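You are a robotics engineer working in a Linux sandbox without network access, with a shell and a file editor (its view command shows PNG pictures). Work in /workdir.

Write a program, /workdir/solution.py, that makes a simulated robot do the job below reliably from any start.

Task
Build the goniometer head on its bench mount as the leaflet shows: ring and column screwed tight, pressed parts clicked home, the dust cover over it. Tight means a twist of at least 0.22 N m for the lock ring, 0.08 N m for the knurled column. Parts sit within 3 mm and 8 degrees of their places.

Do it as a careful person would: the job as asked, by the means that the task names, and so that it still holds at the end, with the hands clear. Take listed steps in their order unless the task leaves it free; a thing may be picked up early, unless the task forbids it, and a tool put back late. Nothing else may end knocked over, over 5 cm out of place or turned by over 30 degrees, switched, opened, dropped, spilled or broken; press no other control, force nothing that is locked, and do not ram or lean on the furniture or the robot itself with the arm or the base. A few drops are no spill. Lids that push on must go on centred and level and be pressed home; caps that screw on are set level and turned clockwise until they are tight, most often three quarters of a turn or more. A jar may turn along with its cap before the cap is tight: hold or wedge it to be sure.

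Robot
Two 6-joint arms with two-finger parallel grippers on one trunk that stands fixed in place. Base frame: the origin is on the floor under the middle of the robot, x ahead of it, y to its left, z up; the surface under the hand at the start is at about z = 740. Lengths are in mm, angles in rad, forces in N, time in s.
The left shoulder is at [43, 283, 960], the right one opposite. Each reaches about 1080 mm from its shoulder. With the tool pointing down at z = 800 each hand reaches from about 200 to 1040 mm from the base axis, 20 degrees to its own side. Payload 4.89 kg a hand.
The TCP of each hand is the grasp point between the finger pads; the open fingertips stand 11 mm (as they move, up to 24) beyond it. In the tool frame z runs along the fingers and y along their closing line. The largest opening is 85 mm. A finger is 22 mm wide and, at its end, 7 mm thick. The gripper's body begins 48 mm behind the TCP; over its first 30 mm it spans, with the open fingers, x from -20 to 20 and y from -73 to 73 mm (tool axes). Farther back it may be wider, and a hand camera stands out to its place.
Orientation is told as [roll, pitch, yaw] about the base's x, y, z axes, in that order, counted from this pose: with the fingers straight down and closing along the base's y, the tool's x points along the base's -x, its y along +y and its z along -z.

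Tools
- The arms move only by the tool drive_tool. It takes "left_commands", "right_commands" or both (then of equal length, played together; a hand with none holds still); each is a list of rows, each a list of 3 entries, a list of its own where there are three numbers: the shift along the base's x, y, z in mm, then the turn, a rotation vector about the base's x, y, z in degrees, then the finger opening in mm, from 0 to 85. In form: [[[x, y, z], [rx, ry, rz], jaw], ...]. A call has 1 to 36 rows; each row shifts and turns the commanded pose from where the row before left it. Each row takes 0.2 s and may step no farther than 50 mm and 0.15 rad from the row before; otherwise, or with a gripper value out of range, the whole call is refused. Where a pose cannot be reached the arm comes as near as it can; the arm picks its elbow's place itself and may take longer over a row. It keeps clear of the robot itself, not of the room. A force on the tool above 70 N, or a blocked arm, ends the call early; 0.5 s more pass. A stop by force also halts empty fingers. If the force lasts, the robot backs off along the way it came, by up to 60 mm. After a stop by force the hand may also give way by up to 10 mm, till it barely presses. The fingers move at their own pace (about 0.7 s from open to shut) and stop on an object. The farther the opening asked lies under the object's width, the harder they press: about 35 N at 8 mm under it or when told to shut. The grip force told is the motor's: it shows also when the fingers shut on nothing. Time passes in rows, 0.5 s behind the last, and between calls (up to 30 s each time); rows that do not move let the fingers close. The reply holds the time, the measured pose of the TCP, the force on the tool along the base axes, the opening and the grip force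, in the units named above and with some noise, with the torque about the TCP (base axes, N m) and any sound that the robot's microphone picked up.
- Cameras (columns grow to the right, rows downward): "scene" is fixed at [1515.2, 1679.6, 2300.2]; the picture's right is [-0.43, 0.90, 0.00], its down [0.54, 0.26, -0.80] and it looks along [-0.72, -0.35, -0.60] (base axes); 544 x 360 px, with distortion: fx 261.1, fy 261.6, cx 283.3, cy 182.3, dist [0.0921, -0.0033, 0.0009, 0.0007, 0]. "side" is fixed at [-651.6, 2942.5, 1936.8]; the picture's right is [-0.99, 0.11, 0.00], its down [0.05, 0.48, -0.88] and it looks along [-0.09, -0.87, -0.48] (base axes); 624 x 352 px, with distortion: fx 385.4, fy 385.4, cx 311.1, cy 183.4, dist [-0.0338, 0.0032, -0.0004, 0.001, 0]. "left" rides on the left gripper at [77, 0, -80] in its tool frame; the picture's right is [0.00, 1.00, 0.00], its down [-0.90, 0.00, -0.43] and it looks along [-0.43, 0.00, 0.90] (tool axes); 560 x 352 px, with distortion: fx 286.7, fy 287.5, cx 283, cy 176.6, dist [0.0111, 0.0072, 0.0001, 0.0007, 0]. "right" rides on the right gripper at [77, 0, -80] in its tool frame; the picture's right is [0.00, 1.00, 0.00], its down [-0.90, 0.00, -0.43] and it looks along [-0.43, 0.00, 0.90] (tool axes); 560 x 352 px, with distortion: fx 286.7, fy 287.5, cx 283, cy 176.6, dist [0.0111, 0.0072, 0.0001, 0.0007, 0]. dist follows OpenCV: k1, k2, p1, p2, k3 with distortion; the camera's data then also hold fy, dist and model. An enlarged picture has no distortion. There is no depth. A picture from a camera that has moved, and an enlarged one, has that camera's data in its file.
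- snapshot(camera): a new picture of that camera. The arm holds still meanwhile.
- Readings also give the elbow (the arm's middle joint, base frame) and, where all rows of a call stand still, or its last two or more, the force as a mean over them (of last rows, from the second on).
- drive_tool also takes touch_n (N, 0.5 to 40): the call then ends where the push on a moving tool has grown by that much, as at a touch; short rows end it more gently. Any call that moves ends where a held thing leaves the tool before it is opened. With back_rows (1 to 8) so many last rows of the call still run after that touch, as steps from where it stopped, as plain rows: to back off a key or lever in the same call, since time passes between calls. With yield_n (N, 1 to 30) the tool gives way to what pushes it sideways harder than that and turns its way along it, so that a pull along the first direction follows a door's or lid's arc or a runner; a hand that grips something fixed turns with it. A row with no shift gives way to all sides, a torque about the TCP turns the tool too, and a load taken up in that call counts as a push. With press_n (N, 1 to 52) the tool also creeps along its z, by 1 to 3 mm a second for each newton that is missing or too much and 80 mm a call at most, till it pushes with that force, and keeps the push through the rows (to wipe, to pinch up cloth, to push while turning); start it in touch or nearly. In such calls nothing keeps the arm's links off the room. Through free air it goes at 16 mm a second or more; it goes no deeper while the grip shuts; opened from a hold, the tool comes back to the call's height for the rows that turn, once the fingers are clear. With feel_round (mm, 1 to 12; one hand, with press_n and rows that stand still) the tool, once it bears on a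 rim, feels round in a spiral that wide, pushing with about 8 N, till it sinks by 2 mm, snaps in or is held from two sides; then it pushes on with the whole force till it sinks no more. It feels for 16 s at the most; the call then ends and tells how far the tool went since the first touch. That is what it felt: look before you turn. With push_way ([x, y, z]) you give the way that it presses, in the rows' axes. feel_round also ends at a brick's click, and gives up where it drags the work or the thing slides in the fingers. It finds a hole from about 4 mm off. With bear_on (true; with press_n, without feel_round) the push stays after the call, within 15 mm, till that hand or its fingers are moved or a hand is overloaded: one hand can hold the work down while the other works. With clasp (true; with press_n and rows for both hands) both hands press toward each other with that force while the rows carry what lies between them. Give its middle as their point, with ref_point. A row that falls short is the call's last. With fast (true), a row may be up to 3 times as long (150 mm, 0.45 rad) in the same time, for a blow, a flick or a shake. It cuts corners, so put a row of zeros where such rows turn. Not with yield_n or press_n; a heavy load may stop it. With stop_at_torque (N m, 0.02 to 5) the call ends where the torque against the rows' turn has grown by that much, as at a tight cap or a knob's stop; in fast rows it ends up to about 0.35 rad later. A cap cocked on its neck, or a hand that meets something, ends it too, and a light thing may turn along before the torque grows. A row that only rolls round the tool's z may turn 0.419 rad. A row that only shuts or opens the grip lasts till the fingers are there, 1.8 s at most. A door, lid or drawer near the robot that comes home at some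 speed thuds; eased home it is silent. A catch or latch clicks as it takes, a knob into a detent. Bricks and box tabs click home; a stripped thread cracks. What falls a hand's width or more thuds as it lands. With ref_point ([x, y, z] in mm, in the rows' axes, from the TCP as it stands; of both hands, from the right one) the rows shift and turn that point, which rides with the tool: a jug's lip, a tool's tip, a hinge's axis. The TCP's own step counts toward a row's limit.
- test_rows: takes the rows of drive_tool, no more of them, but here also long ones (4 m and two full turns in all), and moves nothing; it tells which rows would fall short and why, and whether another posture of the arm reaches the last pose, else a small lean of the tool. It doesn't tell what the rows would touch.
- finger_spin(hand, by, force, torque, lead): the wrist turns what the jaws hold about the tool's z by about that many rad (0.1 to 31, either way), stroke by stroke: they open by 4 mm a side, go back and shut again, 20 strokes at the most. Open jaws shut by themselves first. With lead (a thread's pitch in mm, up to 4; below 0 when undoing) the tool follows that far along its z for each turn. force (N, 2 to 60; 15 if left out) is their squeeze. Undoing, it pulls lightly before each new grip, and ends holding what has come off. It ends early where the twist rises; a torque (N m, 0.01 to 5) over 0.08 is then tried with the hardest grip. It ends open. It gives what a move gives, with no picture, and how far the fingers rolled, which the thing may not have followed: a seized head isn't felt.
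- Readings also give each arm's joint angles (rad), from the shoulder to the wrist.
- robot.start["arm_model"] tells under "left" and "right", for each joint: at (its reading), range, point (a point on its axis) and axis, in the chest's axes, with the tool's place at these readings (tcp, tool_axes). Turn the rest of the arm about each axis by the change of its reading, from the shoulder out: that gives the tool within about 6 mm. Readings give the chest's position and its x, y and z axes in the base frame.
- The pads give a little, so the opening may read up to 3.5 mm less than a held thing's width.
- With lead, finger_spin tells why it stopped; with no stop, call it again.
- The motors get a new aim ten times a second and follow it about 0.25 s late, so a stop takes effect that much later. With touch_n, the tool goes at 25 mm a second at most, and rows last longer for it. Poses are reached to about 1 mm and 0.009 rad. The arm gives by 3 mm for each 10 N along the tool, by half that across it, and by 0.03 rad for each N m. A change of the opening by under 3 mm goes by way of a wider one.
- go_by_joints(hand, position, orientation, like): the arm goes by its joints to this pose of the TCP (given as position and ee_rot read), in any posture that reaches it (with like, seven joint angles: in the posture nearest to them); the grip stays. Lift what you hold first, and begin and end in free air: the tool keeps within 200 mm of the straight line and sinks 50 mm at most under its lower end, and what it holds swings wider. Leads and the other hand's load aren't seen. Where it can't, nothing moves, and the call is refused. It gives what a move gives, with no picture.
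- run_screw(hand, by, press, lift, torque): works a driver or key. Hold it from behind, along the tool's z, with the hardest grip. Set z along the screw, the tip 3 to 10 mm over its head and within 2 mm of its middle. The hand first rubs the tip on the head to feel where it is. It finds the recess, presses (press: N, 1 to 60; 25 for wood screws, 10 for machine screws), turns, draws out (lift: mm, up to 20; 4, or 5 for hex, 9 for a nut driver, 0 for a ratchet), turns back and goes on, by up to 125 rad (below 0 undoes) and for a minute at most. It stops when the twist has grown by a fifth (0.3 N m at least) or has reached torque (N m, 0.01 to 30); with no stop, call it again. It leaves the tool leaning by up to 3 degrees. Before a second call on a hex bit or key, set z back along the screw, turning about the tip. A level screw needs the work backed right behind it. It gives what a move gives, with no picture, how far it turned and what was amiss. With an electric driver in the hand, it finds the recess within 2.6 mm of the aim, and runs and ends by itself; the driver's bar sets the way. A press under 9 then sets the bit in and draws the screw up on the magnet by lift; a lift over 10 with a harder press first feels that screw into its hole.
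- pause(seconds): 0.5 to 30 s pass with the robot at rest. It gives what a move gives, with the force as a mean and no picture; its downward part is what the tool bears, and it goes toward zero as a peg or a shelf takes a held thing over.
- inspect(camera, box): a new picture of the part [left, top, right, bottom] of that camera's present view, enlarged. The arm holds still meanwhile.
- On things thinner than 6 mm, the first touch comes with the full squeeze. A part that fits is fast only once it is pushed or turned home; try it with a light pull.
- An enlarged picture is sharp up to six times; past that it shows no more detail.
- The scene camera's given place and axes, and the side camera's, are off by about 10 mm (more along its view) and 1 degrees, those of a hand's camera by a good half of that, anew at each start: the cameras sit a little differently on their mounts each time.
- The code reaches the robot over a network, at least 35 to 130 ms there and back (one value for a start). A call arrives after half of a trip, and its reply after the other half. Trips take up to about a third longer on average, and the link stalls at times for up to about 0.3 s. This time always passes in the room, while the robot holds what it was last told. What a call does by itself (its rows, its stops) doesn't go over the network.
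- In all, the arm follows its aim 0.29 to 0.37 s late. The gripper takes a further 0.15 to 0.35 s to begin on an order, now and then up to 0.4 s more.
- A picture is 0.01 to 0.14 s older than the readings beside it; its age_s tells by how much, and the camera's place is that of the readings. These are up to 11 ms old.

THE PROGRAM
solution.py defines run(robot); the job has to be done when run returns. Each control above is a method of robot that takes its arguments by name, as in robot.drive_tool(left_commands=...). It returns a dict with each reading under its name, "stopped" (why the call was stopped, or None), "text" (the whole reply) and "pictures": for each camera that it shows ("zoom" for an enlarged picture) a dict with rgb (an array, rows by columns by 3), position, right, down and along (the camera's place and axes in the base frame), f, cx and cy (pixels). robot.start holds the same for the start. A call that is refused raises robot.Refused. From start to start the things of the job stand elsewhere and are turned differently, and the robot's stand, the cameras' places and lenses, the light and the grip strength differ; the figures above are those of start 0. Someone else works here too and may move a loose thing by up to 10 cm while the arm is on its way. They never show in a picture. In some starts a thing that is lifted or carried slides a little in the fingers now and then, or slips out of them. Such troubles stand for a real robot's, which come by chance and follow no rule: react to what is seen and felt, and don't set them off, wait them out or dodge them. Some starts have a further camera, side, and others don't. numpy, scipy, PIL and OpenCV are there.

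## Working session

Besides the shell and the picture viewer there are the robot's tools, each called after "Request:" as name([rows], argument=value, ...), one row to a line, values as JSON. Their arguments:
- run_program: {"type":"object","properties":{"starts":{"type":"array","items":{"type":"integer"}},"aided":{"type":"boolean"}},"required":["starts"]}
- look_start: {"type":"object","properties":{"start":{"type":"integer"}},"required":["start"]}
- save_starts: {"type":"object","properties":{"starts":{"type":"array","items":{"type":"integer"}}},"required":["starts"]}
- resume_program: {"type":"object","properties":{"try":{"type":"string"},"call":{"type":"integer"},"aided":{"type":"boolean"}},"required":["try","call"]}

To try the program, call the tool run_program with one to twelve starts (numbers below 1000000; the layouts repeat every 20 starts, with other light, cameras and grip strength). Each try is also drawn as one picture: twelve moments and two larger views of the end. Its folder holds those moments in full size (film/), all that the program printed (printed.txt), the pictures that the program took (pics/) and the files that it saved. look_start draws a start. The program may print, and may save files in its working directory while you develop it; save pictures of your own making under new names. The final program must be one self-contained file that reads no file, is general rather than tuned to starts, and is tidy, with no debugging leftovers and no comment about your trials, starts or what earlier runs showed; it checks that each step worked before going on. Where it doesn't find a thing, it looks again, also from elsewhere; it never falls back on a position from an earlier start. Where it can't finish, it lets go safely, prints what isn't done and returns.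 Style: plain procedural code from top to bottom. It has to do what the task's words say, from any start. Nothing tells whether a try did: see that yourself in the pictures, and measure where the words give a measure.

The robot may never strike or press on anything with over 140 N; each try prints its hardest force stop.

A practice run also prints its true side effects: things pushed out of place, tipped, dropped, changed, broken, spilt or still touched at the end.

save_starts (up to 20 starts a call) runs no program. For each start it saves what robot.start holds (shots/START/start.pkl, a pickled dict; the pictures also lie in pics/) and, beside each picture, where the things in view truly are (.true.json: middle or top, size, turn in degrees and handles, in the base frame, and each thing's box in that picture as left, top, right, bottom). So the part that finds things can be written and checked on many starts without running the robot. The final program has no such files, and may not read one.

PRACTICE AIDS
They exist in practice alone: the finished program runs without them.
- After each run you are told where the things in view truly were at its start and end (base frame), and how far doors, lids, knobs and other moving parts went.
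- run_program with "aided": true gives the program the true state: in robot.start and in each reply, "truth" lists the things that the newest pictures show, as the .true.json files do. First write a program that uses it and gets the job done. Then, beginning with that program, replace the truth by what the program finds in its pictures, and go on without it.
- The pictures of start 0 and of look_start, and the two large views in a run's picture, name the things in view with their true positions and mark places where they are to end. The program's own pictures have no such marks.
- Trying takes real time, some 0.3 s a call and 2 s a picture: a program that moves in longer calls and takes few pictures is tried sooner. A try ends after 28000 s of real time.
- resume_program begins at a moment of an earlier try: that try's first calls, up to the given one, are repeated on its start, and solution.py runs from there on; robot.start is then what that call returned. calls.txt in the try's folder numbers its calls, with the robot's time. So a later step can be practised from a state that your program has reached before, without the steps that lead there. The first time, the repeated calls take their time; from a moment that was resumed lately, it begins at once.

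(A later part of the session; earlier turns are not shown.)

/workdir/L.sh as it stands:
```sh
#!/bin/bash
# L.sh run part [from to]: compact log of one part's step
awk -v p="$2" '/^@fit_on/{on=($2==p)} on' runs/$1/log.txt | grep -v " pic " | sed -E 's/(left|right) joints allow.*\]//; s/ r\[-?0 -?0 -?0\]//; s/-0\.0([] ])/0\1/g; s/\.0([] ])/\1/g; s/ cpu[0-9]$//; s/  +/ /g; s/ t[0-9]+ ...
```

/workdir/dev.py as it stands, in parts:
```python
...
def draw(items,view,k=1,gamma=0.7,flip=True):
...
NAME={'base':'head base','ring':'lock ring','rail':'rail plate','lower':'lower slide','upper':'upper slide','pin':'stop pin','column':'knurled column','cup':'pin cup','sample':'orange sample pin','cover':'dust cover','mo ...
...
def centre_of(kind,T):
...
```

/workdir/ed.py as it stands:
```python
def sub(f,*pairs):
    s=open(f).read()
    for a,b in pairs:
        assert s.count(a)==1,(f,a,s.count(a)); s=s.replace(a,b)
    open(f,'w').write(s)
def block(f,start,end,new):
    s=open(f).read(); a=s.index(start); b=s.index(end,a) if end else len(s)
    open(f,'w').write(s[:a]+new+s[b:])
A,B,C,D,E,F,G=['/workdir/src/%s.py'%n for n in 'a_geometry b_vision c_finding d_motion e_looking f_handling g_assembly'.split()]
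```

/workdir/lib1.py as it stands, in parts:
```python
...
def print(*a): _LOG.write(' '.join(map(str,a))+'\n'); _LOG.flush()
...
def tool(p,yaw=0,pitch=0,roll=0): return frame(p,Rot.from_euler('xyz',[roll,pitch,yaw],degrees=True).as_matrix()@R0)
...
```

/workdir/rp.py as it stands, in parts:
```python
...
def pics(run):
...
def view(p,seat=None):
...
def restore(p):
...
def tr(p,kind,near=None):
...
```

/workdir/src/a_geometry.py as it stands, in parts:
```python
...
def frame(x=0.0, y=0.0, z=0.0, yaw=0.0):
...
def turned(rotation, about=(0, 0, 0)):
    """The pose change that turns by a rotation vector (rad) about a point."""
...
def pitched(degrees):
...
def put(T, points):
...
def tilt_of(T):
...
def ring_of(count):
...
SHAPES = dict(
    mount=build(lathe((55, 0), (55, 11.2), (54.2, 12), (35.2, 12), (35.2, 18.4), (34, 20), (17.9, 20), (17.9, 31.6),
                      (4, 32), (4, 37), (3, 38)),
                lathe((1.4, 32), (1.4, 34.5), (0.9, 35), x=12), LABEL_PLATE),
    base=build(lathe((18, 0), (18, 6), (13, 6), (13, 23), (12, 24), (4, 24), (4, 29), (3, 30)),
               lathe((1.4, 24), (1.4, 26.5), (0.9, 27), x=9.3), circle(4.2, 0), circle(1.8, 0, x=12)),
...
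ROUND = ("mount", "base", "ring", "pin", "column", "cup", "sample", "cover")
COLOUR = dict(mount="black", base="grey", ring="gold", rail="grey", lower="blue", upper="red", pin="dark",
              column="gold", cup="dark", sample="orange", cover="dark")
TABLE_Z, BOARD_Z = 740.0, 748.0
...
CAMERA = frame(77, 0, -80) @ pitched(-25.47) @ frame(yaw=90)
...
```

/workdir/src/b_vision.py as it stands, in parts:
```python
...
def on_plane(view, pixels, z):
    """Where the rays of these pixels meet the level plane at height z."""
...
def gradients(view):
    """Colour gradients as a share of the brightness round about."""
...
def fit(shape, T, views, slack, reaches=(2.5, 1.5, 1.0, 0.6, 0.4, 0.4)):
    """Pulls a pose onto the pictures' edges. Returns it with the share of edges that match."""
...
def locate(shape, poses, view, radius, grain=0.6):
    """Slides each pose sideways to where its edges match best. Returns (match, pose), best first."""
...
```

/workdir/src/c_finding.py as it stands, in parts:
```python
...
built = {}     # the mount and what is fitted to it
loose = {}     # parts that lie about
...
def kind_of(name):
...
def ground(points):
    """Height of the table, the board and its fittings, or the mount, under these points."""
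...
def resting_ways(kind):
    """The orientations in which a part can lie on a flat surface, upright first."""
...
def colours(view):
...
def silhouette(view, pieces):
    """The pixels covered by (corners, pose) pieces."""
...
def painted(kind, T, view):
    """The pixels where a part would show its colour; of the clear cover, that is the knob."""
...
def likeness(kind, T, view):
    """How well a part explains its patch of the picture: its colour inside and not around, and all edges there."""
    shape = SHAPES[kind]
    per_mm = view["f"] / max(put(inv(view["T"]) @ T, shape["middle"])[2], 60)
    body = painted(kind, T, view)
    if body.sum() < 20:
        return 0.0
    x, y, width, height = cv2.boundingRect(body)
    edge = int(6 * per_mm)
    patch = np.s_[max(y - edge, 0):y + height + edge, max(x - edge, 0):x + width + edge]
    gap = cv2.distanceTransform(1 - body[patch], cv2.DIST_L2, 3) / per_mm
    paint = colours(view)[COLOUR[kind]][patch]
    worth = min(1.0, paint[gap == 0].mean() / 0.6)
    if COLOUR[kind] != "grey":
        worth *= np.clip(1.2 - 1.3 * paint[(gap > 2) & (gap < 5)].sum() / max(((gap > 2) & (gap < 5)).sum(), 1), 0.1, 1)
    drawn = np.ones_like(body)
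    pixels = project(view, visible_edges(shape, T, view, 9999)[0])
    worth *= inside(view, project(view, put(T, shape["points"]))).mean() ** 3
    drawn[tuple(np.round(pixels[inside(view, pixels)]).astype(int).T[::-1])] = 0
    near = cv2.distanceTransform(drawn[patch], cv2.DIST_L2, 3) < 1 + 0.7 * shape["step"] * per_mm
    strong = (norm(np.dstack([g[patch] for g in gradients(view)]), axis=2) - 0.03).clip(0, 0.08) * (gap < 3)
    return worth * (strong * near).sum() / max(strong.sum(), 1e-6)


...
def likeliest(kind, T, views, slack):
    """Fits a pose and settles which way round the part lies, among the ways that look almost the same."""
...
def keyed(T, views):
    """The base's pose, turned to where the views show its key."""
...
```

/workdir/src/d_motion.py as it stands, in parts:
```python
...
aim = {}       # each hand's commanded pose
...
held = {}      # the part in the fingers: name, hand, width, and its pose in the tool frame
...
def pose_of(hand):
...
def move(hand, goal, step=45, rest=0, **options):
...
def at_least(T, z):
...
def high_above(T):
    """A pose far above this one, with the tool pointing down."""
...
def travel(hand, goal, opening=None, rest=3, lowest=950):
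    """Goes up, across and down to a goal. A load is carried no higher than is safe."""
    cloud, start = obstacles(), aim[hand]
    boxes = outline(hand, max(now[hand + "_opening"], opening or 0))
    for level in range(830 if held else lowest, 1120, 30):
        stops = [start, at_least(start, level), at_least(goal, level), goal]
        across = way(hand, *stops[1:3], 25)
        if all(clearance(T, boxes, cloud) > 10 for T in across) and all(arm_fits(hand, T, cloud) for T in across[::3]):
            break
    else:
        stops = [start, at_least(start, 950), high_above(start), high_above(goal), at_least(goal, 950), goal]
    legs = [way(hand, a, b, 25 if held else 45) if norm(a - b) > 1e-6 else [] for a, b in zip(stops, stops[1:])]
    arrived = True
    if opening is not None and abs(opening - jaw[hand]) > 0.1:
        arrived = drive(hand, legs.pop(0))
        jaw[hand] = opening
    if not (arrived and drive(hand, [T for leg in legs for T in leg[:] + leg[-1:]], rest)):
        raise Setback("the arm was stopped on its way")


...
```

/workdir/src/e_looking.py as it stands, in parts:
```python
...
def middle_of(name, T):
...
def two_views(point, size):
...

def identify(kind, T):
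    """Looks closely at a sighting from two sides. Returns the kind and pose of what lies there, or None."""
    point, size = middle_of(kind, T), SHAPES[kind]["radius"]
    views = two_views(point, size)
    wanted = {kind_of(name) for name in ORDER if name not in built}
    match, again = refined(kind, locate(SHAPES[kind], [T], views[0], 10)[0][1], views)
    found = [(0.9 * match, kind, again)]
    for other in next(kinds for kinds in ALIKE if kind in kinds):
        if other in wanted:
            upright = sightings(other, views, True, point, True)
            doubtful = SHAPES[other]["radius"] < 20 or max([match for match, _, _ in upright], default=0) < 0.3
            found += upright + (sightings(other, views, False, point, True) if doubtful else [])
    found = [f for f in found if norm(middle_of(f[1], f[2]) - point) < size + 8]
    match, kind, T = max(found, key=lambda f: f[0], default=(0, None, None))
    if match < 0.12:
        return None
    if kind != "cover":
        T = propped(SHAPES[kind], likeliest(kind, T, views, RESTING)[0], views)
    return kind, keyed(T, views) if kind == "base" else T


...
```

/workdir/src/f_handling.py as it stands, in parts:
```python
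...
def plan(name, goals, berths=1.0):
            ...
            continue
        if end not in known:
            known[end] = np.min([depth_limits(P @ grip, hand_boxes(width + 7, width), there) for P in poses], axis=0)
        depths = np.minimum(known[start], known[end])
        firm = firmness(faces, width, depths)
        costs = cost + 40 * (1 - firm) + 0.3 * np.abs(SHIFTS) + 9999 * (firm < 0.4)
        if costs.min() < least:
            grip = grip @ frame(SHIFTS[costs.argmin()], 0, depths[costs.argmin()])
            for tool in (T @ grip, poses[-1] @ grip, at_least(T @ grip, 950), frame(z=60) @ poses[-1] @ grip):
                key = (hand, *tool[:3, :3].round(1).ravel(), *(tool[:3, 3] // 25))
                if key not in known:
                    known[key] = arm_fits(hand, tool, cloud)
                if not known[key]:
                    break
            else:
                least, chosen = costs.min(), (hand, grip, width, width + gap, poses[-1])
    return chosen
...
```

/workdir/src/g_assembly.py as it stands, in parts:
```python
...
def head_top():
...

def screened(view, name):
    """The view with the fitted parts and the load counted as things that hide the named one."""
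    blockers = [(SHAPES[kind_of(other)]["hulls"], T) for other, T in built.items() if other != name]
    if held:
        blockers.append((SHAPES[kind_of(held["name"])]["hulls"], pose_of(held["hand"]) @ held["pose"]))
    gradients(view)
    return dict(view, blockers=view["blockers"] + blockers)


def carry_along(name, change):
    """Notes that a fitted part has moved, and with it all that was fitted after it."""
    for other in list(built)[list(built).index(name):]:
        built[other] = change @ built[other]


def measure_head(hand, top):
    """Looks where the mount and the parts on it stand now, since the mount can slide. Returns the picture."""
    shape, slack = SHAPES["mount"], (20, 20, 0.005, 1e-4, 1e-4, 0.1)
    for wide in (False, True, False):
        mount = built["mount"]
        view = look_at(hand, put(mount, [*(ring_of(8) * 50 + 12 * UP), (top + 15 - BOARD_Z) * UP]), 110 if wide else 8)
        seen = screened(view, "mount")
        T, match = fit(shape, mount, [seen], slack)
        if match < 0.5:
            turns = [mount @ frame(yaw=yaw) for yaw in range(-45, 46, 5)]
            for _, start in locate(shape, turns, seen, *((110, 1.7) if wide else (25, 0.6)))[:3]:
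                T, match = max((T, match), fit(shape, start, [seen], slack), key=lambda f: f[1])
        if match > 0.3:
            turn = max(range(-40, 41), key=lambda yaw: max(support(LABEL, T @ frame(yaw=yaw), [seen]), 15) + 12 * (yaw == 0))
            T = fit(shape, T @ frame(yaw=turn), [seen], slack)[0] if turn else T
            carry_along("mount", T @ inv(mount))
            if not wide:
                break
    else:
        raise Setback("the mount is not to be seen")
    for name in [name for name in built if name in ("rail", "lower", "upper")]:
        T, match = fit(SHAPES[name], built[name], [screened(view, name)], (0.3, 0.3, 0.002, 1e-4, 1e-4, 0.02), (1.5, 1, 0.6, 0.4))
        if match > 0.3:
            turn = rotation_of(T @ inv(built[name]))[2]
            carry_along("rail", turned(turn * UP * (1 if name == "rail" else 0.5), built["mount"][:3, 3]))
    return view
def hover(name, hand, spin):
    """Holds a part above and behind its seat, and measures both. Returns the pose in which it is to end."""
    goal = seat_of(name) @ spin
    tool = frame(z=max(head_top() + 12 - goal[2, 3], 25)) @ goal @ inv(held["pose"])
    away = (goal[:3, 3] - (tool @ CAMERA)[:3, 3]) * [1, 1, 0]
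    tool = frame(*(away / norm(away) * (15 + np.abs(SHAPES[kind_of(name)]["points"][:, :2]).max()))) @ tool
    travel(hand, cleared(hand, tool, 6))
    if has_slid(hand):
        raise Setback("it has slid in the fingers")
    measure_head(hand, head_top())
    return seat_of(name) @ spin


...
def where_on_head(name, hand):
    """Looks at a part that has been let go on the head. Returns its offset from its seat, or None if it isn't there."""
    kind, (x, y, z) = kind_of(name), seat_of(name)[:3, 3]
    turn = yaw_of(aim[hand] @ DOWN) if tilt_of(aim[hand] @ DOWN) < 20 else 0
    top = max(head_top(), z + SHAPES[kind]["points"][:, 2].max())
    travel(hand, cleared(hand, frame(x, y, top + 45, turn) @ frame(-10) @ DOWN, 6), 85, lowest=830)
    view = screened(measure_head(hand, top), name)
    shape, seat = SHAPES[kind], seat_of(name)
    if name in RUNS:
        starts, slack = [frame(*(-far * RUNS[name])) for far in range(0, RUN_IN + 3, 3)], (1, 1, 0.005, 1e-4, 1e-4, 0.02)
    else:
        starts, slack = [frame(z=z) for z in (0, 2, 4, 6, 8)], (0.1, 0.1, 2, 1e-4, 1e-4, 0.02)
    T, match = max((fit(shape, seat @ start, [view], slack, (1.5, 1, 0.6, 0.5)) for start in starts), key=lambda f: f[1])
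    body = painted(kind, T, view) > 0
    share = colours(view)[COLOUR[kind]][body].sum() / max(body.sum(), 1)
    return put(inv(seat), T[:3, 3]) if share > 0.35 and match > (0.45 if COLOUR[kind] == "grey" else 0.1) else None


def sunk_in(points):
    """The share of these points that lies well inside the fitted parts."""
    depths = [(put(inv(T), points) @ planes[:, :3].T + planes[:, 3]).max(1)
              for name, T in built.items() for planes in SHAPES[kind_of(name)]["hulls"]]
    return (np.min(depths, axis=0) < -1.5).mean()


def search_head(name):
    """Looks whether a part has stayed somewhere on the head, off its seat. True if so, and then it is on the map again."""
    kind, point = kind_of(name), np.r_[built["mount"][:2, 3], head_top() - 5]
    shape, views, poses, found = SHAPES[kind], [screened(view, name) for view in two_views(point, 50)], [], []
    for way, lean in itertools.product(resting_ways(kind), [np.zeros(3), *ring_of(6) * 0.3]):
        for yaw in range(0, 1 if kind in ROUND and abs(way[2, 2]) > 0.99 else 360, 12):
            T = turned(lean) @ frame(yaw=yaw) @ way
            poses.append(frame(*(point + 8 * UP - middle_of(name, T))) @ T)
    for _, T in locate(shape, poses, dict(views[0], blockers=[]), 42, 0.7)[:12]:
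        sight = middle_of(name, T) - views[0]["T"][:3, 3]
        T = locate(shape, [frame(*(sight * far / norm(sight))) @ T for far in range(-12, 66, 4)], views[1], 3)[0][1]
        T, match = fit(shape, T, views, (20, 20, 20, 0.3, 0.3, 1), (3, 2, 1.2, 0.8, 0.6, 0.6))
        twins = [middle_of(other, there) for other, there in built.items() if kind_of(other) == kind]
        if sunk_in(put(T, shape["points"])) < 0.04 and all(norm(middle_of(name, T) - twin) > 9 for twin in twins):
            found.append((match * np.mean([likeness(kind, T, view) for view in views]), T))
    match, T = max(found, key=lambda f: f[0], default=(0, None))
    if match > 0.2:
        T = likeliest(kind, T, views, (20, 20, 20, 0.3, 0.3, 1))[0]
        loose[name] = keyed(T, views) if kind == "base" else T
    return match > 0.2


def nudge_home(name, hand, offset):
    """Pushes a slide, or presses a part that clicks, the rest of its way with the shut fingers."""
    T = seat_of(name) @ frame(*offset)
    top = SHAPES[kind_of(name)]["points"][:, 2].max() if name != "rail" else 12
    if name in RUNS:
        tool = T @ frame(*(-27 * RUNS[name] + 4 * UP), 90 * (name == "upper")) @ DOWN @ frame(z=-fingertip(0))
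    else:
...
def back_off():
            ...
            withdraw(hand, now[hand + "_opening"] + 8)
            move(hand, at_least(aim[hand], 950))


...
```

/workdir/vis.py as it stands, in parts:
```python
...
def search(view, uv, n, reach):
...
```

View /workdir/v.png

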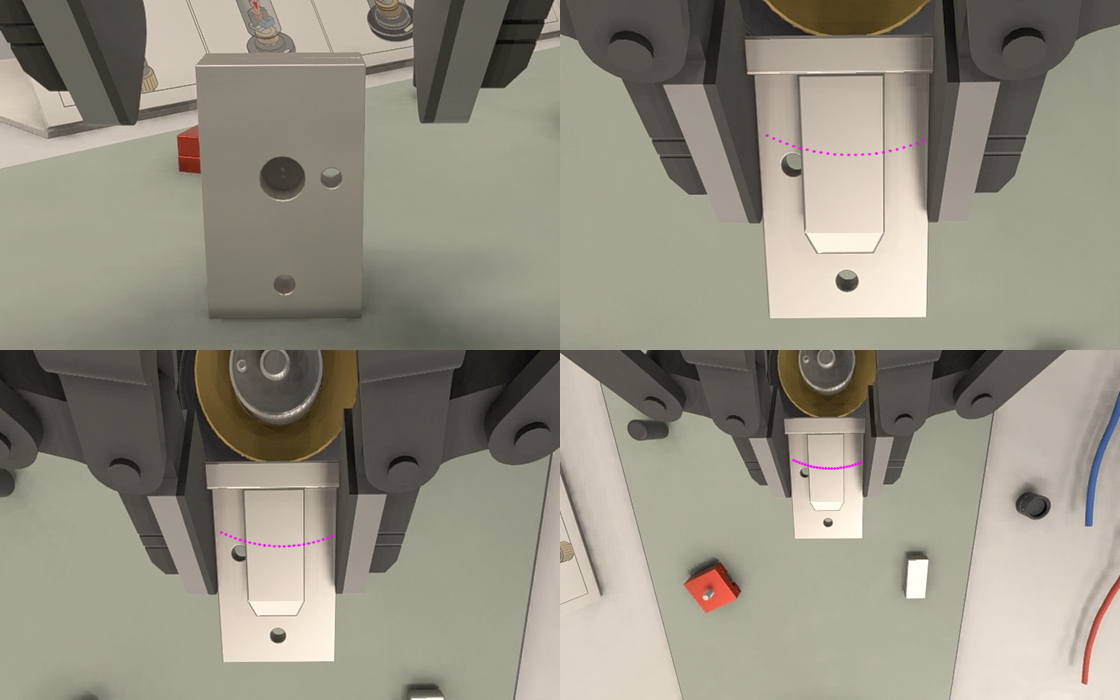

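```bash
cd /workdir; export OMP_NUM_THREADS=1 OPENBLAS_NUM_THREADS=1; ./L.sh 024_start305 column | grep -E "DROP|identify|survey|search_head" | cut -c1-160; echo; ./L.sh 024_start300 cup | grep -E "DROP|identify|survey|search_head" | cut -c1-160; cat w16.py
```

```text
 @identify column [681.4 -153.2 748] y2.9 t0.0
 =identify column [681.2 -153.3 748] y-1.5 ERR[0.2 -0.3 0] dyaw-160.5 tilt0/0
 DROP column [644.7 -30.2 864.2] y14.5 t0.2
 @search_head 
 =search_head False cpu11
 @survey 
 =survey cover [719.4 -259.9 743] y0 | sample [566.3 -275.1 766] y3.2 t89.8 | column [777.7 -26.2 740] y-18.8 t0 | cup [432.2 -136 740] y-5.1 t0 cpu83
 @identify column [777.7 -26.2 740] y-18.8 t0.0
 =identify None
 @survey 
 =survey cover [720.6 -253.7 747.4] y0 t0.8 | sample [565 -276 765.9] y-25.4 t89.5 | column [785.4 -35.2 746.9] y-168.8 t71.7 | cup [432.1 -135.7 740] y0.5 cpu3
 @identify column [785.4 -35.2 746.9] y-168.8 t71.7
 =identify None
 @survey 
 =survey cover [719.5 -254.4 747.6] y0 t0.2 | sample [570.2 -279.4 760] y3 | column [763.2 -27.9 751.6] y19 t75.7 | cup [432.1 -135.8 740] y6.8 t0 cpu22
 @identify column [763.2 -27.9 751.6] y19 t75.7
 =identify None

 @identify cup [832.9 -3.3 749] y6.4 t90.0
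 =identify cup [832.9 -2.4 749] y5.8 ERR[-0.1 -0.2 0] dyaw3.8 tilt90/90
 @identify cup [573.8 239.5 757] y13.4 t90.0
 =identify cup [573.8 239.3 757] y12.9 ERR[-0.2 -0.7 0] dyaw12.9 tilt90/90
 DROP cup [672.1 15.7 874.1] y13.3 t15.1
 @search_head 
 =search_head False
 @survey 
 =survey cover [558.5 -347.6 739.9] y0.1 t7.2 | sample [620.2 -279.5 760] y-2.3 | cup [883.7 -238.3 749] y-89.3 t90 cpu52
 @identify cup [883.7 -238.3 749] y-89.3 t90.0
 =identify None
 @identify cup [728.9 274.1 767.4] y92.4 t92.2
 =identify None
 @identify cup [659.8 254.8 757] y95 t90.0
 =identify None
 @survey 
 =survey cover [556.2 -347.3 745.2] y-0.4 t6.8 | sample [620 -279.6 760] y23.8 | cup [674.8 17.5 771.5] y-68.1 t154.2 cpu19
 @identify cup [674.8 17.5 771.5] y-68.1 t154.2
 =identify None
 @survey 
 =survey cover [558.6 -348.2 740.4] y-0.4 t7.3 | sample [620.2 -279.6 760] y-2.5 | cup [723.4 278.9 773] y-85.5 t90 cpu13
 @identify cup [723.4 278.9 773] y-85.5 t90.0
 =identify None
 @identify cup [688.4 278.9 773] y-5.2 t90.0
 =identify None
 @identify cup [662.2 278.8 773] y-4.4 t90.0
 =identify None
# w16.py run kind x y : why a survey misses a part
from rp import *
run,kind=sys.argv[1:3]; c=np.array([*map(float,sys.argv[3:5]),755.]); P=pics(run); seat={h:[p for p in P[32:] if p['hand']==h][0]['seating'] for h in SIDE}
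S=[p for p in P if 'photograph_table' in p['by']]; good=[p for p in P if 'identify' in p['by']][0]; ims=[]
for i in range(0,min(len(S),20*int(sys.argv[5])),20):
    restore(good); [loose.pop(k,0) for k in ('base','rail',kind)]
    for j in range(i,i+20,5):
        v=stitched([view(p,seat[p['hand']]) for p in S[j:j+4]]); u=project(v,c)
        if not inside(v,u): continue
        sp=sorted(spots(kind,v),key=lambda s:-s[0]); near=[(k,round(float(s[0]),2),int(norm(s[2][:2]-c[:2]))) for k,s in enumerate(sp) if norm(s[2][:2]-c[:2])<40]
        f=sightings(kind,[v],True,c); print(i//20,j%20//5,u.astype(int),near,[round(float(s[0]),2) for s in sp[:7]],['%.2f(%d)'%(m,norm(middle_of(kind,T)-c)) for m,_,T in f])
        a=u.astype(int); m=np.pad(draw([],v,flip=False),((100,100),(100,100),(0,0)))[a[1]:a[1]+200,a[0]:a[0]+200]; ims.append(m[::-1,::-1])
ims+=[0*ims[0]]*(-len(ims)%4); cv2.imwrite('v.png',np.vstack([np.hstack(ims[i:i+4]) for i in range(0,len(ims),4)]))
```

```bash
cd /workdir; ./L.sh 024_start310 ring | sed -n 18,75p | cut -c1-150
```

```text
 =pick True held [0.5 0.2 26.1] [0 0 0] ERR[-0.2 0 -0.5] dyaw-46.3 tilt0/0
 @insert 
 #91 l19 d[189.9 -105.5 58] j0 > [710.1 20 847.6] F[-0.1 0.8 -0.8] Mz0.01 op49.9/37 
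 @has_slid 
 ~ [0.73]
 =has_slid False held [0.5 0.2 26.1] [0 0 0] ERR[0.6 0.3 0] dyaw-46.3 tilt0/0
 @measure_head 
 ~ [0.71]
 =measure_head mount [670.1 20.3 748] y0 ERR[0.1 0.3 0] dyaw0 tilt0/0 | base [670.1 20.3 780] y0 t0 ERR[0.1 0.3 0] dyaw1 tilt0/0
 #94 l4 d[-49.9 -3.5 0] j0 P[-9.9 -2.6 48.2] F[0.5 0 -1.4] Mz0.05 op49.9/37 
 DROP ring [660.2 17.8 822.2] y-0.3 t0.0
 #95 LOST | right_elbow: [-70.1, -360.8, 1358.3] | 
 !insert Setback('it has left the fingers')
 @back_off 
 #96 l1 j8 > [660.7 17.7 848.3] F[0.6 0.5 0.2] Mz0.01 op8.2/0 
 #97 l5 d[0 0 24] j8 > [660 16.2 872.2] F[-0.9 -0.2 -0.3] Mz-0.01 op8.2/0 
 #98 l2 d[0 0 77.7] j8 > [660.6 18.2 948.6] F[0.1 0.3 0.5] Mz-0.01 op8.2/0 
 =back_off None
 @where_on_head 
 #99 l7 d[-0.6 2.9 -95] j85 > [659.9 19.2 853.9] F[0.6 -0.4 0.5] Mz0.01 op84.5/0 
 @measure_head 
 ~ [0.59]
 =measure_head mount [669.9 20.2 748] y0 ERR[-0.1 0.2 0] dyaw0 tilt0/0 | base [669.9 20.2 780] y0 t0 ERR[-0.1 0.2 0] dyaw0 tilt0/0
 ~ [0.26, 0.22, 0.22, 0.23, 0.25]
 =where_on_head [0 0.1 0] truth: ERR[10.9 5.2 -15.5] dyaw-48 tilt0/52
 @screw_tight 
 #101 l2 d[9.8 -0.4 -21.8] j59 > [669.7 19.1 833.2] F[0.4 0.3 1] Mz0.01 op58.9/0 
 #102 l7 r[0 0 144] j59 > [669.9 19.2 833] F[0.4 0.2 0.1] Mz0.00 op58.9/0 
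 #103 l9 d[0 0 -34] j59 touch_n=4 > [670.1 19.1 810.8] F[-0.3 -0.2 0.4] Mz-0.02 op58.9/0 TOUCH
 #104 l3 d[-0.1 0.8 -8.1] j59 > [669.6 18.5 805.2] F[-1.3 -3.8 4.6] Mz-0.01 op59.5/3 
 #105 l1 j0 > [666.9 13.5 809] F[-10.3 -14.1 11.9] Mz0.05 op42.2/38 
 !screw_tight Setback('the fingers did not close on it')
 @back_off 
 #106 l1 j50 > [667 13.6 810] F[-0.2 0.1 0.1] Mz-0.03 op50.9/0 
 #107 l5 d[0 0 24] j50 > [669.6 20 828.1] F[0.8 0.4 -0.1] Mz-0.03 op50.9/0 
 #108 l3 d[0 0 120.8] j50 > [670.8 20 947.8] F[-0.8 0 -0.8] Mz-0.01 op50.9/0 
 =back_off None
 @where_on_head 
 #109 l7 d[8.2 -4.4 -95] j85 > [679.4 15.1 851.8] F[0.4 -0.4 -0.1] Mz-0.01 op84.5/0 
 @measure_head 
 ~ [0.54]
 =measure_head mount [670.6 21 748] y-0.1 ERR[-0.4 0 0] dyaw-0.1 tilt0/0 | base [670.6 21 780] y-0.1 t0 ERR[0.6 0 0] dyaw-1.1 tilt0/0
 ~ [0.2, 0.19, 0.2, 0.19, 0.23]
 =where_on_head [-0.1 -0.1 10.7] truth: ERR[8.6 9 -16.5] dyaw-60.1 tilt0/53
 @screw_tight 
 #111 l2 d[-8.7 5.9 -18.6] j59 > [670 21.2 833.6] F[0.6 0.4 1] Mz0.02 op58.5/0 
 #112 l1 j59 > [670.1 21.2 833.6] F[-0.3 0.1 -0.5] Mz0.02 op58.5/0 
 #113 l9 d[0 0 -30] j59 touch_n=4 > [668.3 20.8 805.6] F[-0.4 -0.7 1.2] Mz0.01 op59.2/0 
 #114 l3 d[1.6 0.2 -1.7] j59 > [669.1 20.8 804.9] F[-3.6 -3.4 4.2] Mz-0.05 op59.6/3 
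 #115 l1 j0 > [666.2 16.3 809.1] F[-13.9 -12.3 12.2] Mz0.14 op42.5/37 
 !screw_tight Setback('the fingers did not close on it')
 @back_off 
 #116 l1 j50 > [666.3 16.4 808.7] F[-0.7 -0.6 -0.3] Mz-0.01 op49.9/0 
 #117 l5 d[0 0 24] j50 > [669.8 21.4 827.6] F[0.1 0.3 0.5] Mz0.00 op49.9/0 
 #118 l3 d[0 0 121.1] j50 > [668.8 22 949.6] F[0.9 0.4 0.8] Mz-0.01 op49.9/0 
 =back_off None
 @where_on_head 
 #119 l7 d[9.5 -5.9 -95] j85 > [679.8 16.1 855] F[0 0.3 0.7] Mz0.03 op85.2/0 
```

```bash
cd /workdir; cat > nl.py <<'E'
import glob,re,sys
for d in sorted(glob.glob('runs/0*')):
    if d[5:8]<sys.argv[1] or d[5:8] in ('020','021','023'): continue
    try: L=open(d+'/log.txt').read().split('\n')
    except: continue
    out=[];cur=''
    for i,l in enumerate(L):
        if '@fit_on' in l: cur=l.split()[1]
        if 'LOST' in l and not any('DROP' in x for x in L[i-2:i]):
            w=[x.split()[0][1:] for x in L[i+1:i+3] if x.strip().startswith('!')]
            nxt=next((re.search(r'> (\[.*?\])',x).group(1) for x in L[i:] if re.search(r'> \[',x)),'')
            out.append('%s:%s%s'%(cur,w[0] if w else '',nxt if w and w[0]!='pick' else ''))
        if '=has_slid True' in l: out.append(cur+':slid')
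        if 'has been moved' in l or 'not where it was' in l: out.append(cur+':moved')
    print(d[5:],' '.join(out))
E
python3 nl.py 015 | cut -c1-260
```

```text
015_start19 
015_start22 
015_start25 rail:moved
015_start30 
016_start200 
016_start201 cup:slid
016_start202 
016_start203 
016_start206 
016_start207 
016_start209 base:slid pin1:slid upper:slide_on[595.2 284.8 863.1]
016_start214 
016_start215 pin1:slid pin1:slid
016_start216 
016_start217 
016_start218 
017_start220 column:moved
017_start223 cup:slid
017_start226 rail:insert[607.9 34.6 852.1] pin1:moved pin1:slid
017_start229 ring:moved
017_start234 base:moved ring:moved
017_start236 
017_start237 ring:moved lower:pick upper:pick
017_start238 rail:pick
019_start244 
019_start245 
019_start248 rail:moved rail:moved lower:moved
019_start250 
019_start251 
019_start252 
019_start253 upper:slide_on[660.1 -37.9 888.6] cup:pick
019_start255 
022_start261 
022_start262 
022_start264 
022_start267 
022_start268 sample:insert[589.2 10.2 920.9] cover:pick
022_start271 base:slid rail:insert[642.7 0.7 850.0] upper:pick
022_start272 base:moved
022_start273 
024_start251 rail:moved rail:moved
024_start261 base:insert[601.2 65.7 836.3] base:moved
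024_start272 
024_start300 base:insert[641.2 6.1 835.6] lower:pick pin1:insert[653.1 -112.0 875.3]
024_start305 
024_start310 
024_start315 
024_start318 lower:moved
```

```bash
cd /workdir; export OMP_NUM_THREADS=1 OPENBLAS_NUM_THREADS=1; cat > w20.py <<'E'
from rp import *
ims=[]
for run,cur,sel in (('024_start305','column',(4,5,6,7)),('024_start300','cup',(4,5,12,13))):
    P=[p for p in pics(run) if p['cur']==cur and 'two_views' in p['by']]
    print([(p['n'],p['by'][0]) for p in P], tr(P[-1],cur))
    for i in sel:
        p=P[i]; restore(p); ims.append(cv2.resize(draw([],view(p)),(400,250)))
cv2.imwrite('v.png',np.vstack([np.hstack(ims[i:i+4]) for i in range(0,len(ims),4)]))
E
python3 w20.py | cut -c1-700
```

```text
[(517, 'identify'), (519, 'identify'), (536, 'search_head'), (538, 'search_head'), (565, 'identify'), (567, 'identify'), (594, 'identify'), (596, 'identify'), (623, 'identify'), (625, 'identify')] {'name': 'knurled column', 'centre': [786.0, -25.0, 753.0], 'size': [22.0, 22.0, 30.0], 'yaw': 101.0, 'tilt': 115, 'foot_top_z': [735.0, 771.0]}
[(623, 'identify'), (625, 'identify'), (641, 'identify'), (643, 'identify'), (662, 'search_head'), (664, 'search_head'), (691, 'identify'), (693, 'identify'), (696, 'identify'), (698, 'identify'), (700, 'identify'), (702, 'identify'), (729, 'identify'), (731, 'identify'), (758, 'identify'), (760, 'identify'), (762, 'identify'), (764, 'identify'), (766, 'identify'), (768, 'identify')] {'name': 'pin cup', 'centre': [671.0, 15.0, 767.0], 'size': [18.0, 18.0, 14.0], 'yaw': -5.0, 'tilt': 0, 'foot_top_z': [760.0, 774.0]}
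```

View /workdir/v.png

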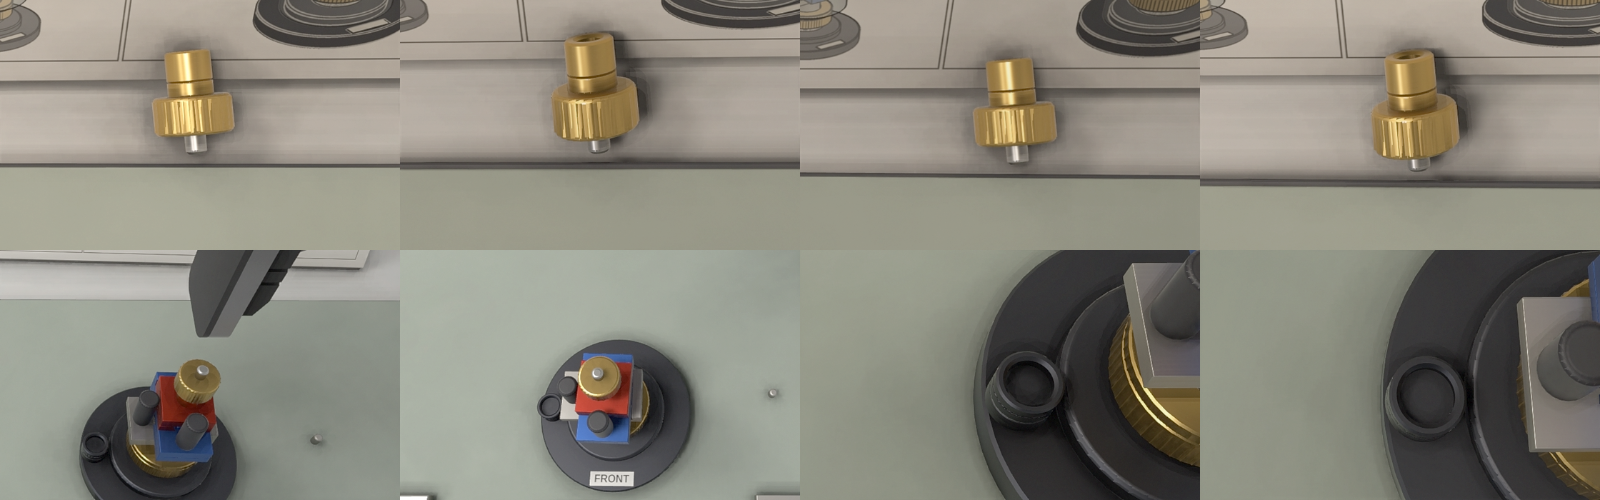

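```bash
cd /workdir; cat > wm.py <<'E'
import glob,re,collections
D=collections.defaultdict(list)
for d in sorted(glob.glob('runs/0*')):
    if d[5:8]<'016': continue
    try: L=open(d+'/log.txt').read().split('\n')
    except: continue
    for i,l in enumerate(L):
        if '@fit_on' in l: cur=l.split()[1]
        if '=where_on_head [' in l and '~' in L[i-1]:
            m=max(eval(L[i-1].strip()[1:])); t=re.search(r'tilt0/(\d+)',l); e=re.search(r'ERR\[(.*?)\]',l)
            bad=e and (max(abs(float(x)) for x in e.group(1).split()[:2])>4 and cur not in('lower','upper') or int(t.group(1))>10)
            D[cur].append((m,'!' if bad else ''))
for k,v in D.items(): v.sort(); print(k,len(v),' '.join('%.2f%s'%x for x in v[:22]),'med %.2f'%v[len(v)//2][0])
E
python3 wm.py
```

```text
base 36 0.59 0.61 0.63 0.65 0.65 0.66 0.67 0.68 0.68 0.69 0.70 0.71 0.71 0.71 0.72 0.72 0.73 0.73 0.73 0.73 0.73 0.74 med 0.73
ring 84 0.20! 0.21! 0.21! 0.21! 0.22! 0.23! 0.23! 0.23! 0.24! 0.24! 0.24! 0.25! 0.26! 0.29! 0.61 0.65 0.65 0.65 0.66 0.67 0.67 0.68 med 0.73
rail 34 0.61 0.65 0.66 0.66 0.66 0.67 0.67 0.68 0.69 0.69 0.70 0.71 0.71 0.72 0.72 0.73 0.73 0.73 0.73 0.73 0.73 0.73 med 0.73
lower 36 0.68 0.70 0.71 0.71 0.71 0.71 0.71 0.72 0.72 0.72 0.72 0.72 0.72 0.72 0.73 0.73 0.74 0.74 0.74 0.74 0.74 0.74 med 0.74
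pin1 34 0.56 0.56 0.60 0.61 0.64 0.64 0.68 0.75 0.77 0.77 0.80 0.80 0.81 0.81 0.81 0.81 0.81 0.82 0.82 0.82 0.82 0.83 med 0.82
upper 36 0.34 0.38 0.68 0.69 0.69 0.74 0.74 0.76 0.76 0.76 0.77 0.77 0.77 0.77 0.77 0.78 0.78 0.78 0.79 0.80 0.80 0.80 med 0.79
pin2 31 0.48 0.49 0.61 0.62 0.63 0.76 0.77 0.77 0.79 0.81 0.82 0.83 0.84 0.84 0.85 0.88 0.88 0.88 0.89 0.89 0.89 0.90 med 0.88
column 57 0.39 0.43 0.43 0.44 0.44 0.51 0.54 0.55 0.62 0.62 0.64 0.64 0.65 0.65 0.65 0.65 0.65 0.66 0.66 0.66 0.66 0.67 med 0.70
cup 27 0.35! 0.46 0.47 0.47 0.48 0.49 0.49 0.50 0.51 0.56 0.56 0.58 0.58 0.59 0.59 0.59 0.60 0.60 0.62 0.62 0.64 0.64 med 0.59
sample 19 0.26 0.28 0.42 0.45 0.48 0.49 0.55 0.56 0.57 0.59 0.60 0.60 0.60 0.60 0.61 0.62 0.64 0.65 0.66 med 0.59
cover 18 0.29 0.39 0.40 0.46 0.50 0.53 0.60 0.60 0.61 0.63 0.63 0.65 0.70 0.73 0.74 0.74 0.77 0.77 med 0.63
```

```bash
cd /workdir; for r in runs/0{16,17,19,22,24}_*; do awk -v r=$r '/^@fit_on/{p=$2} /^ *~/{m=$0} /=where_on_head/{ if(p=="cup" && m ~ /0\.35/ && m !~ /0\.[4-9]/ || p=="upper" && m !~ /0\.[4-9]/ && $0 !~ /None/) print r,p,m,$0}' $r/log.txt; done | cut -c1-260
```

```text
runs/016_start209 upper  ~ [0.22, 0.27, 0.24, 0.22, 0.19, 0.38, 0.34, 0.3, 0.24, 0.22, 0.2, 0.25]  =where_on_head [-15.5 0.6 -0.0] truth: ERR[76.7 -278.9 75.0] dyaw126.2 tilt0/0 cpu1
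runs/016_start209 upper  ~ [0.34, 0.24, 0.2, 0.22, 0.29, 0.19, 0.13, 0.21, 0.12, 0.14, 0.17, 0.07]  =where_on_head [0.0 -0.1 0.0] truth: ERR[77.0 -278.4 75.0] dyaw126.4 tilt0/0 cpu1
runs/022_start273 cup  ~ [0.35, 0.3, 0.31, 0.31, 0.27]  =where_on_head [0.0 -0.3 -0.9] truth: ERR[-1.7 1.5 -3.0] dyaw-141.9 tilt0/27 cpu1
```

```bash
cd /workdir; ./L.sh 022_start273 cup | awk '/DROP/{on=1} on' | grep -vE "^ *~" | head -60 | cut -c1-150
```

```text
 DROP cup [617.4 27.4 883.5] y-33.1 t0.3
 #607 LOST | right_elbow: [269.6, -300.2, 1311] | 
 !insert Setback('it has left the fingers')
 @back_off 
 #608 r1 j8 > [611.8 27.4 910.1] F[0.4 0.5 -0.7] Mz0.02 op7.8/0 
 #609 r5 d[0 -0.1 24] j8 > [611.7 27.2 933.8] F[0.8 -0.5 0.1] Mz0.01 op7.8/0 
 #610 r1 d[0 0 15.9] j8 > [611 28.5 949.1] F[-0.1 -0.5 -0.5] Mz0.00 op7.8/0 
 =back_off None
 @where_on_head 
 #611 r5 d[-3.3 -8.4 -32] j85 > [609.9 18.9 915.9] F[-0.8 -0.1 -0.8] Mz-0.01 op85.1/0 
 @measure_head 
 =measure_head mount [618.3 18.5 748] y-1.4 ERR[-0.7 -0.5 0] dyaw-0.4 tilt0/0 | column [618.3 18.5 835] y-2.9 t0 ERR[0.3 -0.5 0] dyaw-112.9 tilt0/0
 =where_on_head [0 -0.3 -0.9] truth: ERR[-1.7 1.5 -3] dyaw-141.9 tilt0/27
 @nudge_home 
 #613 r5 d[8.3 -0.7 3.7] r[0 -0 -2] j0 > [617.3 18.2 920.5] F[0 0.4 -1] Mz0.03 op0.2/29 
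 #614 r7 d[0 0 -20] j0 touch_n=4 > [617.4 17.5 902.8] F[-0.5 0.3 2.6] Mz-0.01 op0.2/29 
 #615 r4 d[0 0 -6] j0 touch_n=3 > [617.3 17.7 902.8] F[-1 0.5 2] Mz0.01 op0.2/28 TOUCH
 #616 r8 j0 press_n=6 > [617 18.9 901.8] F[-1.7 0.9 4.7] Mz-0.01 op0.2/30 
 #617 r8 j0 press_n=24 > [618 18.5 896.7] F[-3.3 -0.2 23.8] Mz0.01 op0.2/30 heard: snap
 #618 r5 d[0 0 25] j0 > [617.2 17.5 911.3] F[0 0.3 0.7] Mz-0.03 op0.2/28 
 =nudge_home None
 @where_on_head 
 #619 r5 d[-10.2 0.5 6.3] j85 > [606 18.1 916.8] F[-0.5 0 -0.3] Mz0.02 op84.7/0 
 @measure_head 
 =measure_head mount [618.4 18.8 748] y-1.4 ERR[-0.6 -0.2 0] dyaw-0.4 tilt0/0 | column [618.4 18.8 835] y-1.2 t0 ERR[0.4 0.8 0] dyaw-113.2 tilt0/0
 =where_on_head [0 -0.2 0] truth: ERR[0.4 0.8 0] dyaw-145.2 tilt0/0
=fit_on True cpu11
```

```bash
cd /workdir; cat > /tmp/e.py <<'E'
exec(open('/workdir/ed.py').read())
# hover, thresholds
sub(G,('''    away = (goal[:3, 3] - (tool @ CAMERA)[:3, 3]) * [1, 1, 0]
''','''    away = -tool[:3, 0] * [1, 1, 0]
'''),
('''match > (0.45 if COLOUR[kind] == "grey" else 0.1) else None''','''match > (0.45 if 20 < shape["radius"] < 40 else 0.1) else None'''),
('''            move(hand, at_least(aim[hand], 950))
''','''            if not move(hand, at_least(aim[hand], 950)):
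                move(hand, high_above(aim[hand]))
'''))
sub(D,('for T in across[::3]):','for T in across[::-3]):'))
sub(F,('at_least(T @ grip, 950), frame(z=60)','at_least(T @ grip @ frame(z=-40), 950), frame(z=60)'))
# free search
block(G,'def screened(view, name):','def carry_along','')
block(G,'def sunk_in(points):','def nudge_home','''def search_head(name):
    """Looks whether a part has stayed on the head or the mount, off its seat. True if so, and then it is on the map again."""
    top, foot = (np.r_[built["mount"][:2, 3], z] for z in (head_top(), BOARD_Z + 20))
    T = any_pose(name, two_views((top + foot) / 2, 60), [top, foot] if top[2] > foot[2] + 30 else [top], 55)
    if T is not None:
        loose[name] = T
    return T is not None


''')
sub(C,('''        worth *= np.clip(1.2 - 1.3 * paint[(gap > 2) & (gap < 5)].sum() / max(((gap > 2) & (gap < 5)).sum(), 1), 0.1, 1)
''','''        around = (gap > 2) & (gap < 5) & (view.get("head", 0 * body)[patch] == 0)
        worth *= np.clip(1.2 - 1.3 * paint[around].sum() / max(around.sum(), 1), 0.1, 1)
'''))
sub(E,('''def identify(kind, T):''','''def screened(view, name):
    """The view with the fitted parts and the load counted as things that hide the named one."""
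    blockers = [(SHAPES[kind_of(other)]["hulls"], T) for other, T in built.items() if other != name]
    if held:
        blockers.append((SHAPES[kind_of(held["name"])]["hulls"], pose_of(held["hand"]) @ held["pose"]))
    gradients(view)
    head = silhouette(view, [(corners, T) for other, T in built.items() for corners in SHAPES[kind_of(other)]["corners"]])
    return dict(view, blockers=view["blockers"] + blockers, head=head)


def possible(kind, T):
    """Whether a loose part can have this pose: above the ground, outside the head, and not in a fitted part's place."""
    points = put(T, SHAPES[kind]["points"])
    gaps = [points[:, 2] - ground(points)]
    for name, there in built.items():
        gaps += [(put(inv(there), points) @ planes[:, :3].T + planes[:, 3]).max(1) for planes in SHAPES[kind_of(name)]["hulls"]]
        if kind_of(name) == kind and norm(middle_of(name, there) - middle_of(kind, T)) < 9:
            return False
    return (np.min(gaps, axis=0) < -1.5).mean() < 0.04


def any_pose(name, views, points, radius):
    """Looks round some points for a part in any pose, whatever it leans on. Returns the pose, or None."""
    kind, free, found = kind_of(name), (20, 20, 20, 0.3, 0.3, 1), []
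    shape, views = SHAPES[kind], [screened(view, name) for view in views]
    if kind in ROUND:
        turns = [frame(yaw=yaw) @ pitched(tilt) for tilt in range(0, 181, 15) for yaw in range(0, 360 if tilt % 180 else 1, 12)]
    else:
        turns = [turned(lean) @ frame(yaw=yaw) @ way for way in resting_ways(kind) for yaw in range(0, 360, 12)
                 for lean in [np.zeros(3), *ring_of(6) * 0.3]]
    for point, (first, second) in itertools.product(points, (views, views[::-1])):
        poses = [frame(*(point - middle_of(name, T))) @ T for T in turns]
        for _, T in locate(shape, poses, dict(first, blockers=[]), radius, 0.7)[:12]:
            sight = middle_of(name, T) - first["T"][:3, 3]
            T = locate(shape, [frame(*(sight * far / norm(sight))) @ T for far in range(-32, 49, 4)], second, 3)[0][1]
            T, match = fit(shape, T, views, free, (3, 2, 1.2, 0.8, 0.6, 0.6))
            if possible(kind, T):
                found.append((match * np.mean([likeness(kind, T, view) for view in views]), T))
    match, T = max(found, key=lambda f: f[0], default=(0, None))
    if match < 0.2:
        return None
    T = likeliest(kind, T, views, free)[0]
    return keyed(T, views) if kind == "base" else T


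def identify(kind, T):'''),
('''    match, kind, T = max(found, key=lambda f: f[0], default=(0, None, None))
    if match < 0.12:
        return None
''','''    if max([match for match, _, _ in found], default=0) < 0.12:
        T = None if kind == "cover" else any_pose(kind, views, [point], size + 8)
        return None if T is None else (kind, T)
    _, kind, T = max(found, key=lambda f: f[0])
'''))
E
python3 /tmp/e.py; export OMP_NUM_THREADS=1 OPENBLAS_NUM_THREADS=1; python3 -c "
from dev import *
print({k:round(s['radius']) for k,s in SHAPES.items()})"
cat > w18.py <<'E'
from rp import *
import dev
G=dev.__dict__
_l=likeness; _max=max
def mx(*a,**k):
    r=_max(*a,**k)
    if 'default' in k and k['default']==(0,None): G['_m']=r[0]
    return r
G['max']=mx
for run in sys.argv[1:]:
    L=open('runs/%s/log.txt'%run).read()
    P=[p for p in pics(run) if 'two_views' in p['by']]
    seen=set()
    for a,b in zip(P[::2],P[1::2]):
        head='search_head' in b['by']; name=b['cur']
        rest=L[L.index('#%d pic'%b['n']):].split('\n')[1:4]; res=next(l for l in rest if '=' in l)
        if not head and 'None' not in res: continue
        restore(b); t0=time.time(); vs=[view(b),view(a)]
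        if head:
            if (name,) in seen: continue
            seen.add((name,))
            G['two_views']=lambda *x:vs; T=loose[name] if search_head(name) else None
        else:
            l=L[:L.index('#%d pic'%a['n'])].rsplit('@identify ',1)[1]; kind=l.split()[0]; name=kind
            pt=np.array([float(x) for x in l[l.index('[')+1:l.index(']')].split()])
            pt=on_plane(vs[0],np.array(vs[0]['rgb'].shape[1::-1])/2,pt[2]+4)
            if kind=='cover': continue
            T=any_pose(kind,vs,[pt],SHAPES[kind]['radius']+8)
        ts=[t for p in (a,b) for t in p['truth'] or [] if t['name']==NAME[kind_of(name)]]
        print(run[4:],b['n'],'head' if head else 'id',name,'%.2f'%G['_m'],'' if T is None else 'FOUND %s t%.0f'%(centre_of(kind_of(name),T).round(),tilt_of(T)),'| true',{(*t['centre'],t['tilt']) for t in ts},'%.0fs'%(time.time()-t0),flush=True)
E
python3 w18.py 024_start300 024_start305 022_start268 022_start261
```

```text
{'mount': 56, 'base': 21, 'ring': 26, 'rail': 31, 'lower': 31, 'upper': 22, 'pin': 18, 'column': 17, 'cup': 11, 'sample': 15, 'cover': 89, 'leaflet': 253, 'board': 338}
start300 75 head base 0.00  | true {(601.0, 17.0, 763.0, 0)} 7s
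start300 332 head pin1 0.14  | true {(640.0, -183.0, 754.0, 90), (541.0, -237.0, 755.0, 0)} 12s
start300 391 head upper 0.00  | true {(656.0, -164.0, 758.0, 148)} 42s
start300 480 id pin 0.00  | true {(670.0, -9.0, 820.0, 0), (631.0, -190.0, 754.0, 90)} 9s
start300 664 head cup 0.30 FOUND [670.  17. 769.] t6 | true {(671.0, 15.0, 767.0, 0)} 31s
start300 693 id cup 0.10  | true {(671.0, 15.0, 767.0, 0)} 13s
start300 698 id cup 0.00  | true {(671.0, 15.0, 767.0, 0)} 12s
start300 702 id cup 0.00  | true {(671.0, 15.0, 767.0, 0)} 18s
start300 731 id cup 0.18  | true {(671.0, 15.0, 767.0, 0)} 19s
start300 760 id cup 0.14  | true {(671.0, 15.0, 767.0, 0)} 16s
start300 764 id cup 0.08  | true {(671.0, 15.0, 767.0, 0)} 15s
start300 768 id cup 0.11  | true {(671.0, 15.0, 767.0, 0)} 15s
start305 72 head base 0.00  | true {(689.0, -100.0, 763.0, 106)} 9s
start305 264 head lower 0.00  | true {(692.0, -21.0, 761.0, 156)} 44s
start305 538 head column 0.04  | true {(786.0, -25.0, 753.0, 115)} 26s
start305 567 id column 0.29 FOUND [786. -25. 753.] t115 | true {(786.0, -25.0, 753.0, 115)} 16s
start305 596 id column 0.29 FOUND [786. -25. 753.] t115 | true {(786.0, -25.0, 753.0, 115)} 14s
start305 625 id column 0.28 FOUND [786. -25. 754.] t115 | true {(786.0, -25.0, 753.0, 115)} 15s
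start268 206 id rail 0.17  | true {(645.0, -126.0, 755.0, 0)} 16s
start268 351 id pin 0.00  | true {(570.0, 41.0, 820.0, 0), (587.0, -302.0, 755.0, 0)} 13s
start268 447 head column 0.37 FOUND [573.  11. 850.] t1 | true {(573.0, 11.0, 850.0, 0)} 29s
start268 599 head sample 0.01  | true {(561.0, -80.0, 759.0, 0)} 22s
start261 77 head base 0.04  | true {(679.0, 77.0, 763.0, 0)} 12s
```

```bash
cd /workdir; export OMP_NUM_THREADS=1 OPENBLAS_NUM_THREADS=1; cat > w21.py <<'E'
from rp import *
P={p['n']:p for p in pics('024_start300')}
ims=[]
for a,b in ((662,664),(729,731)):
    restore(P[b]); vs=[screened(view(P[n]),'cup') for n in (b,a)]
    T,m=fit(SHAPES['cup'],frame(671,15,760),vs,(20,20,20,.3,.3,1),(3,2,1.2,.8,.6,.6))
    print(T[:3,3],tilt_of(T),m,[likeness('cup',T,v) for v in vs],[colours(v)['dark'][painted('cup',T,v)>0].mean() for v in vs],possible('cup',T))
    ims+=[cv2.resize(draw([(SHAPES['cup'],T)],v,gamma=0.5),(560,350)) for v in vs]
cv2.imwrite('v.png',np.vstack([np.hstack(ims[i:i+2]) for i in range(0,len(ims),2)]))
E
python3 w21.py
```

```text
[671.53  16.42 759.02] 4.7340871625708605 0.5252422624149087 [np.float64(0.5442124306726771), np.float64(0.5915208799109323)] [np.float64(0.8549679487179487), np.float64(0.9913482335976929)] True
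[670.58  14.88 761.13] 3.9641287079904055 0.7652268316321272 [np.float64(0.4700639385308134), np.float64(0.42850121625160387)] [np.float64(0.9791304347826087), np.float64(0.9839982931512695)] True
```

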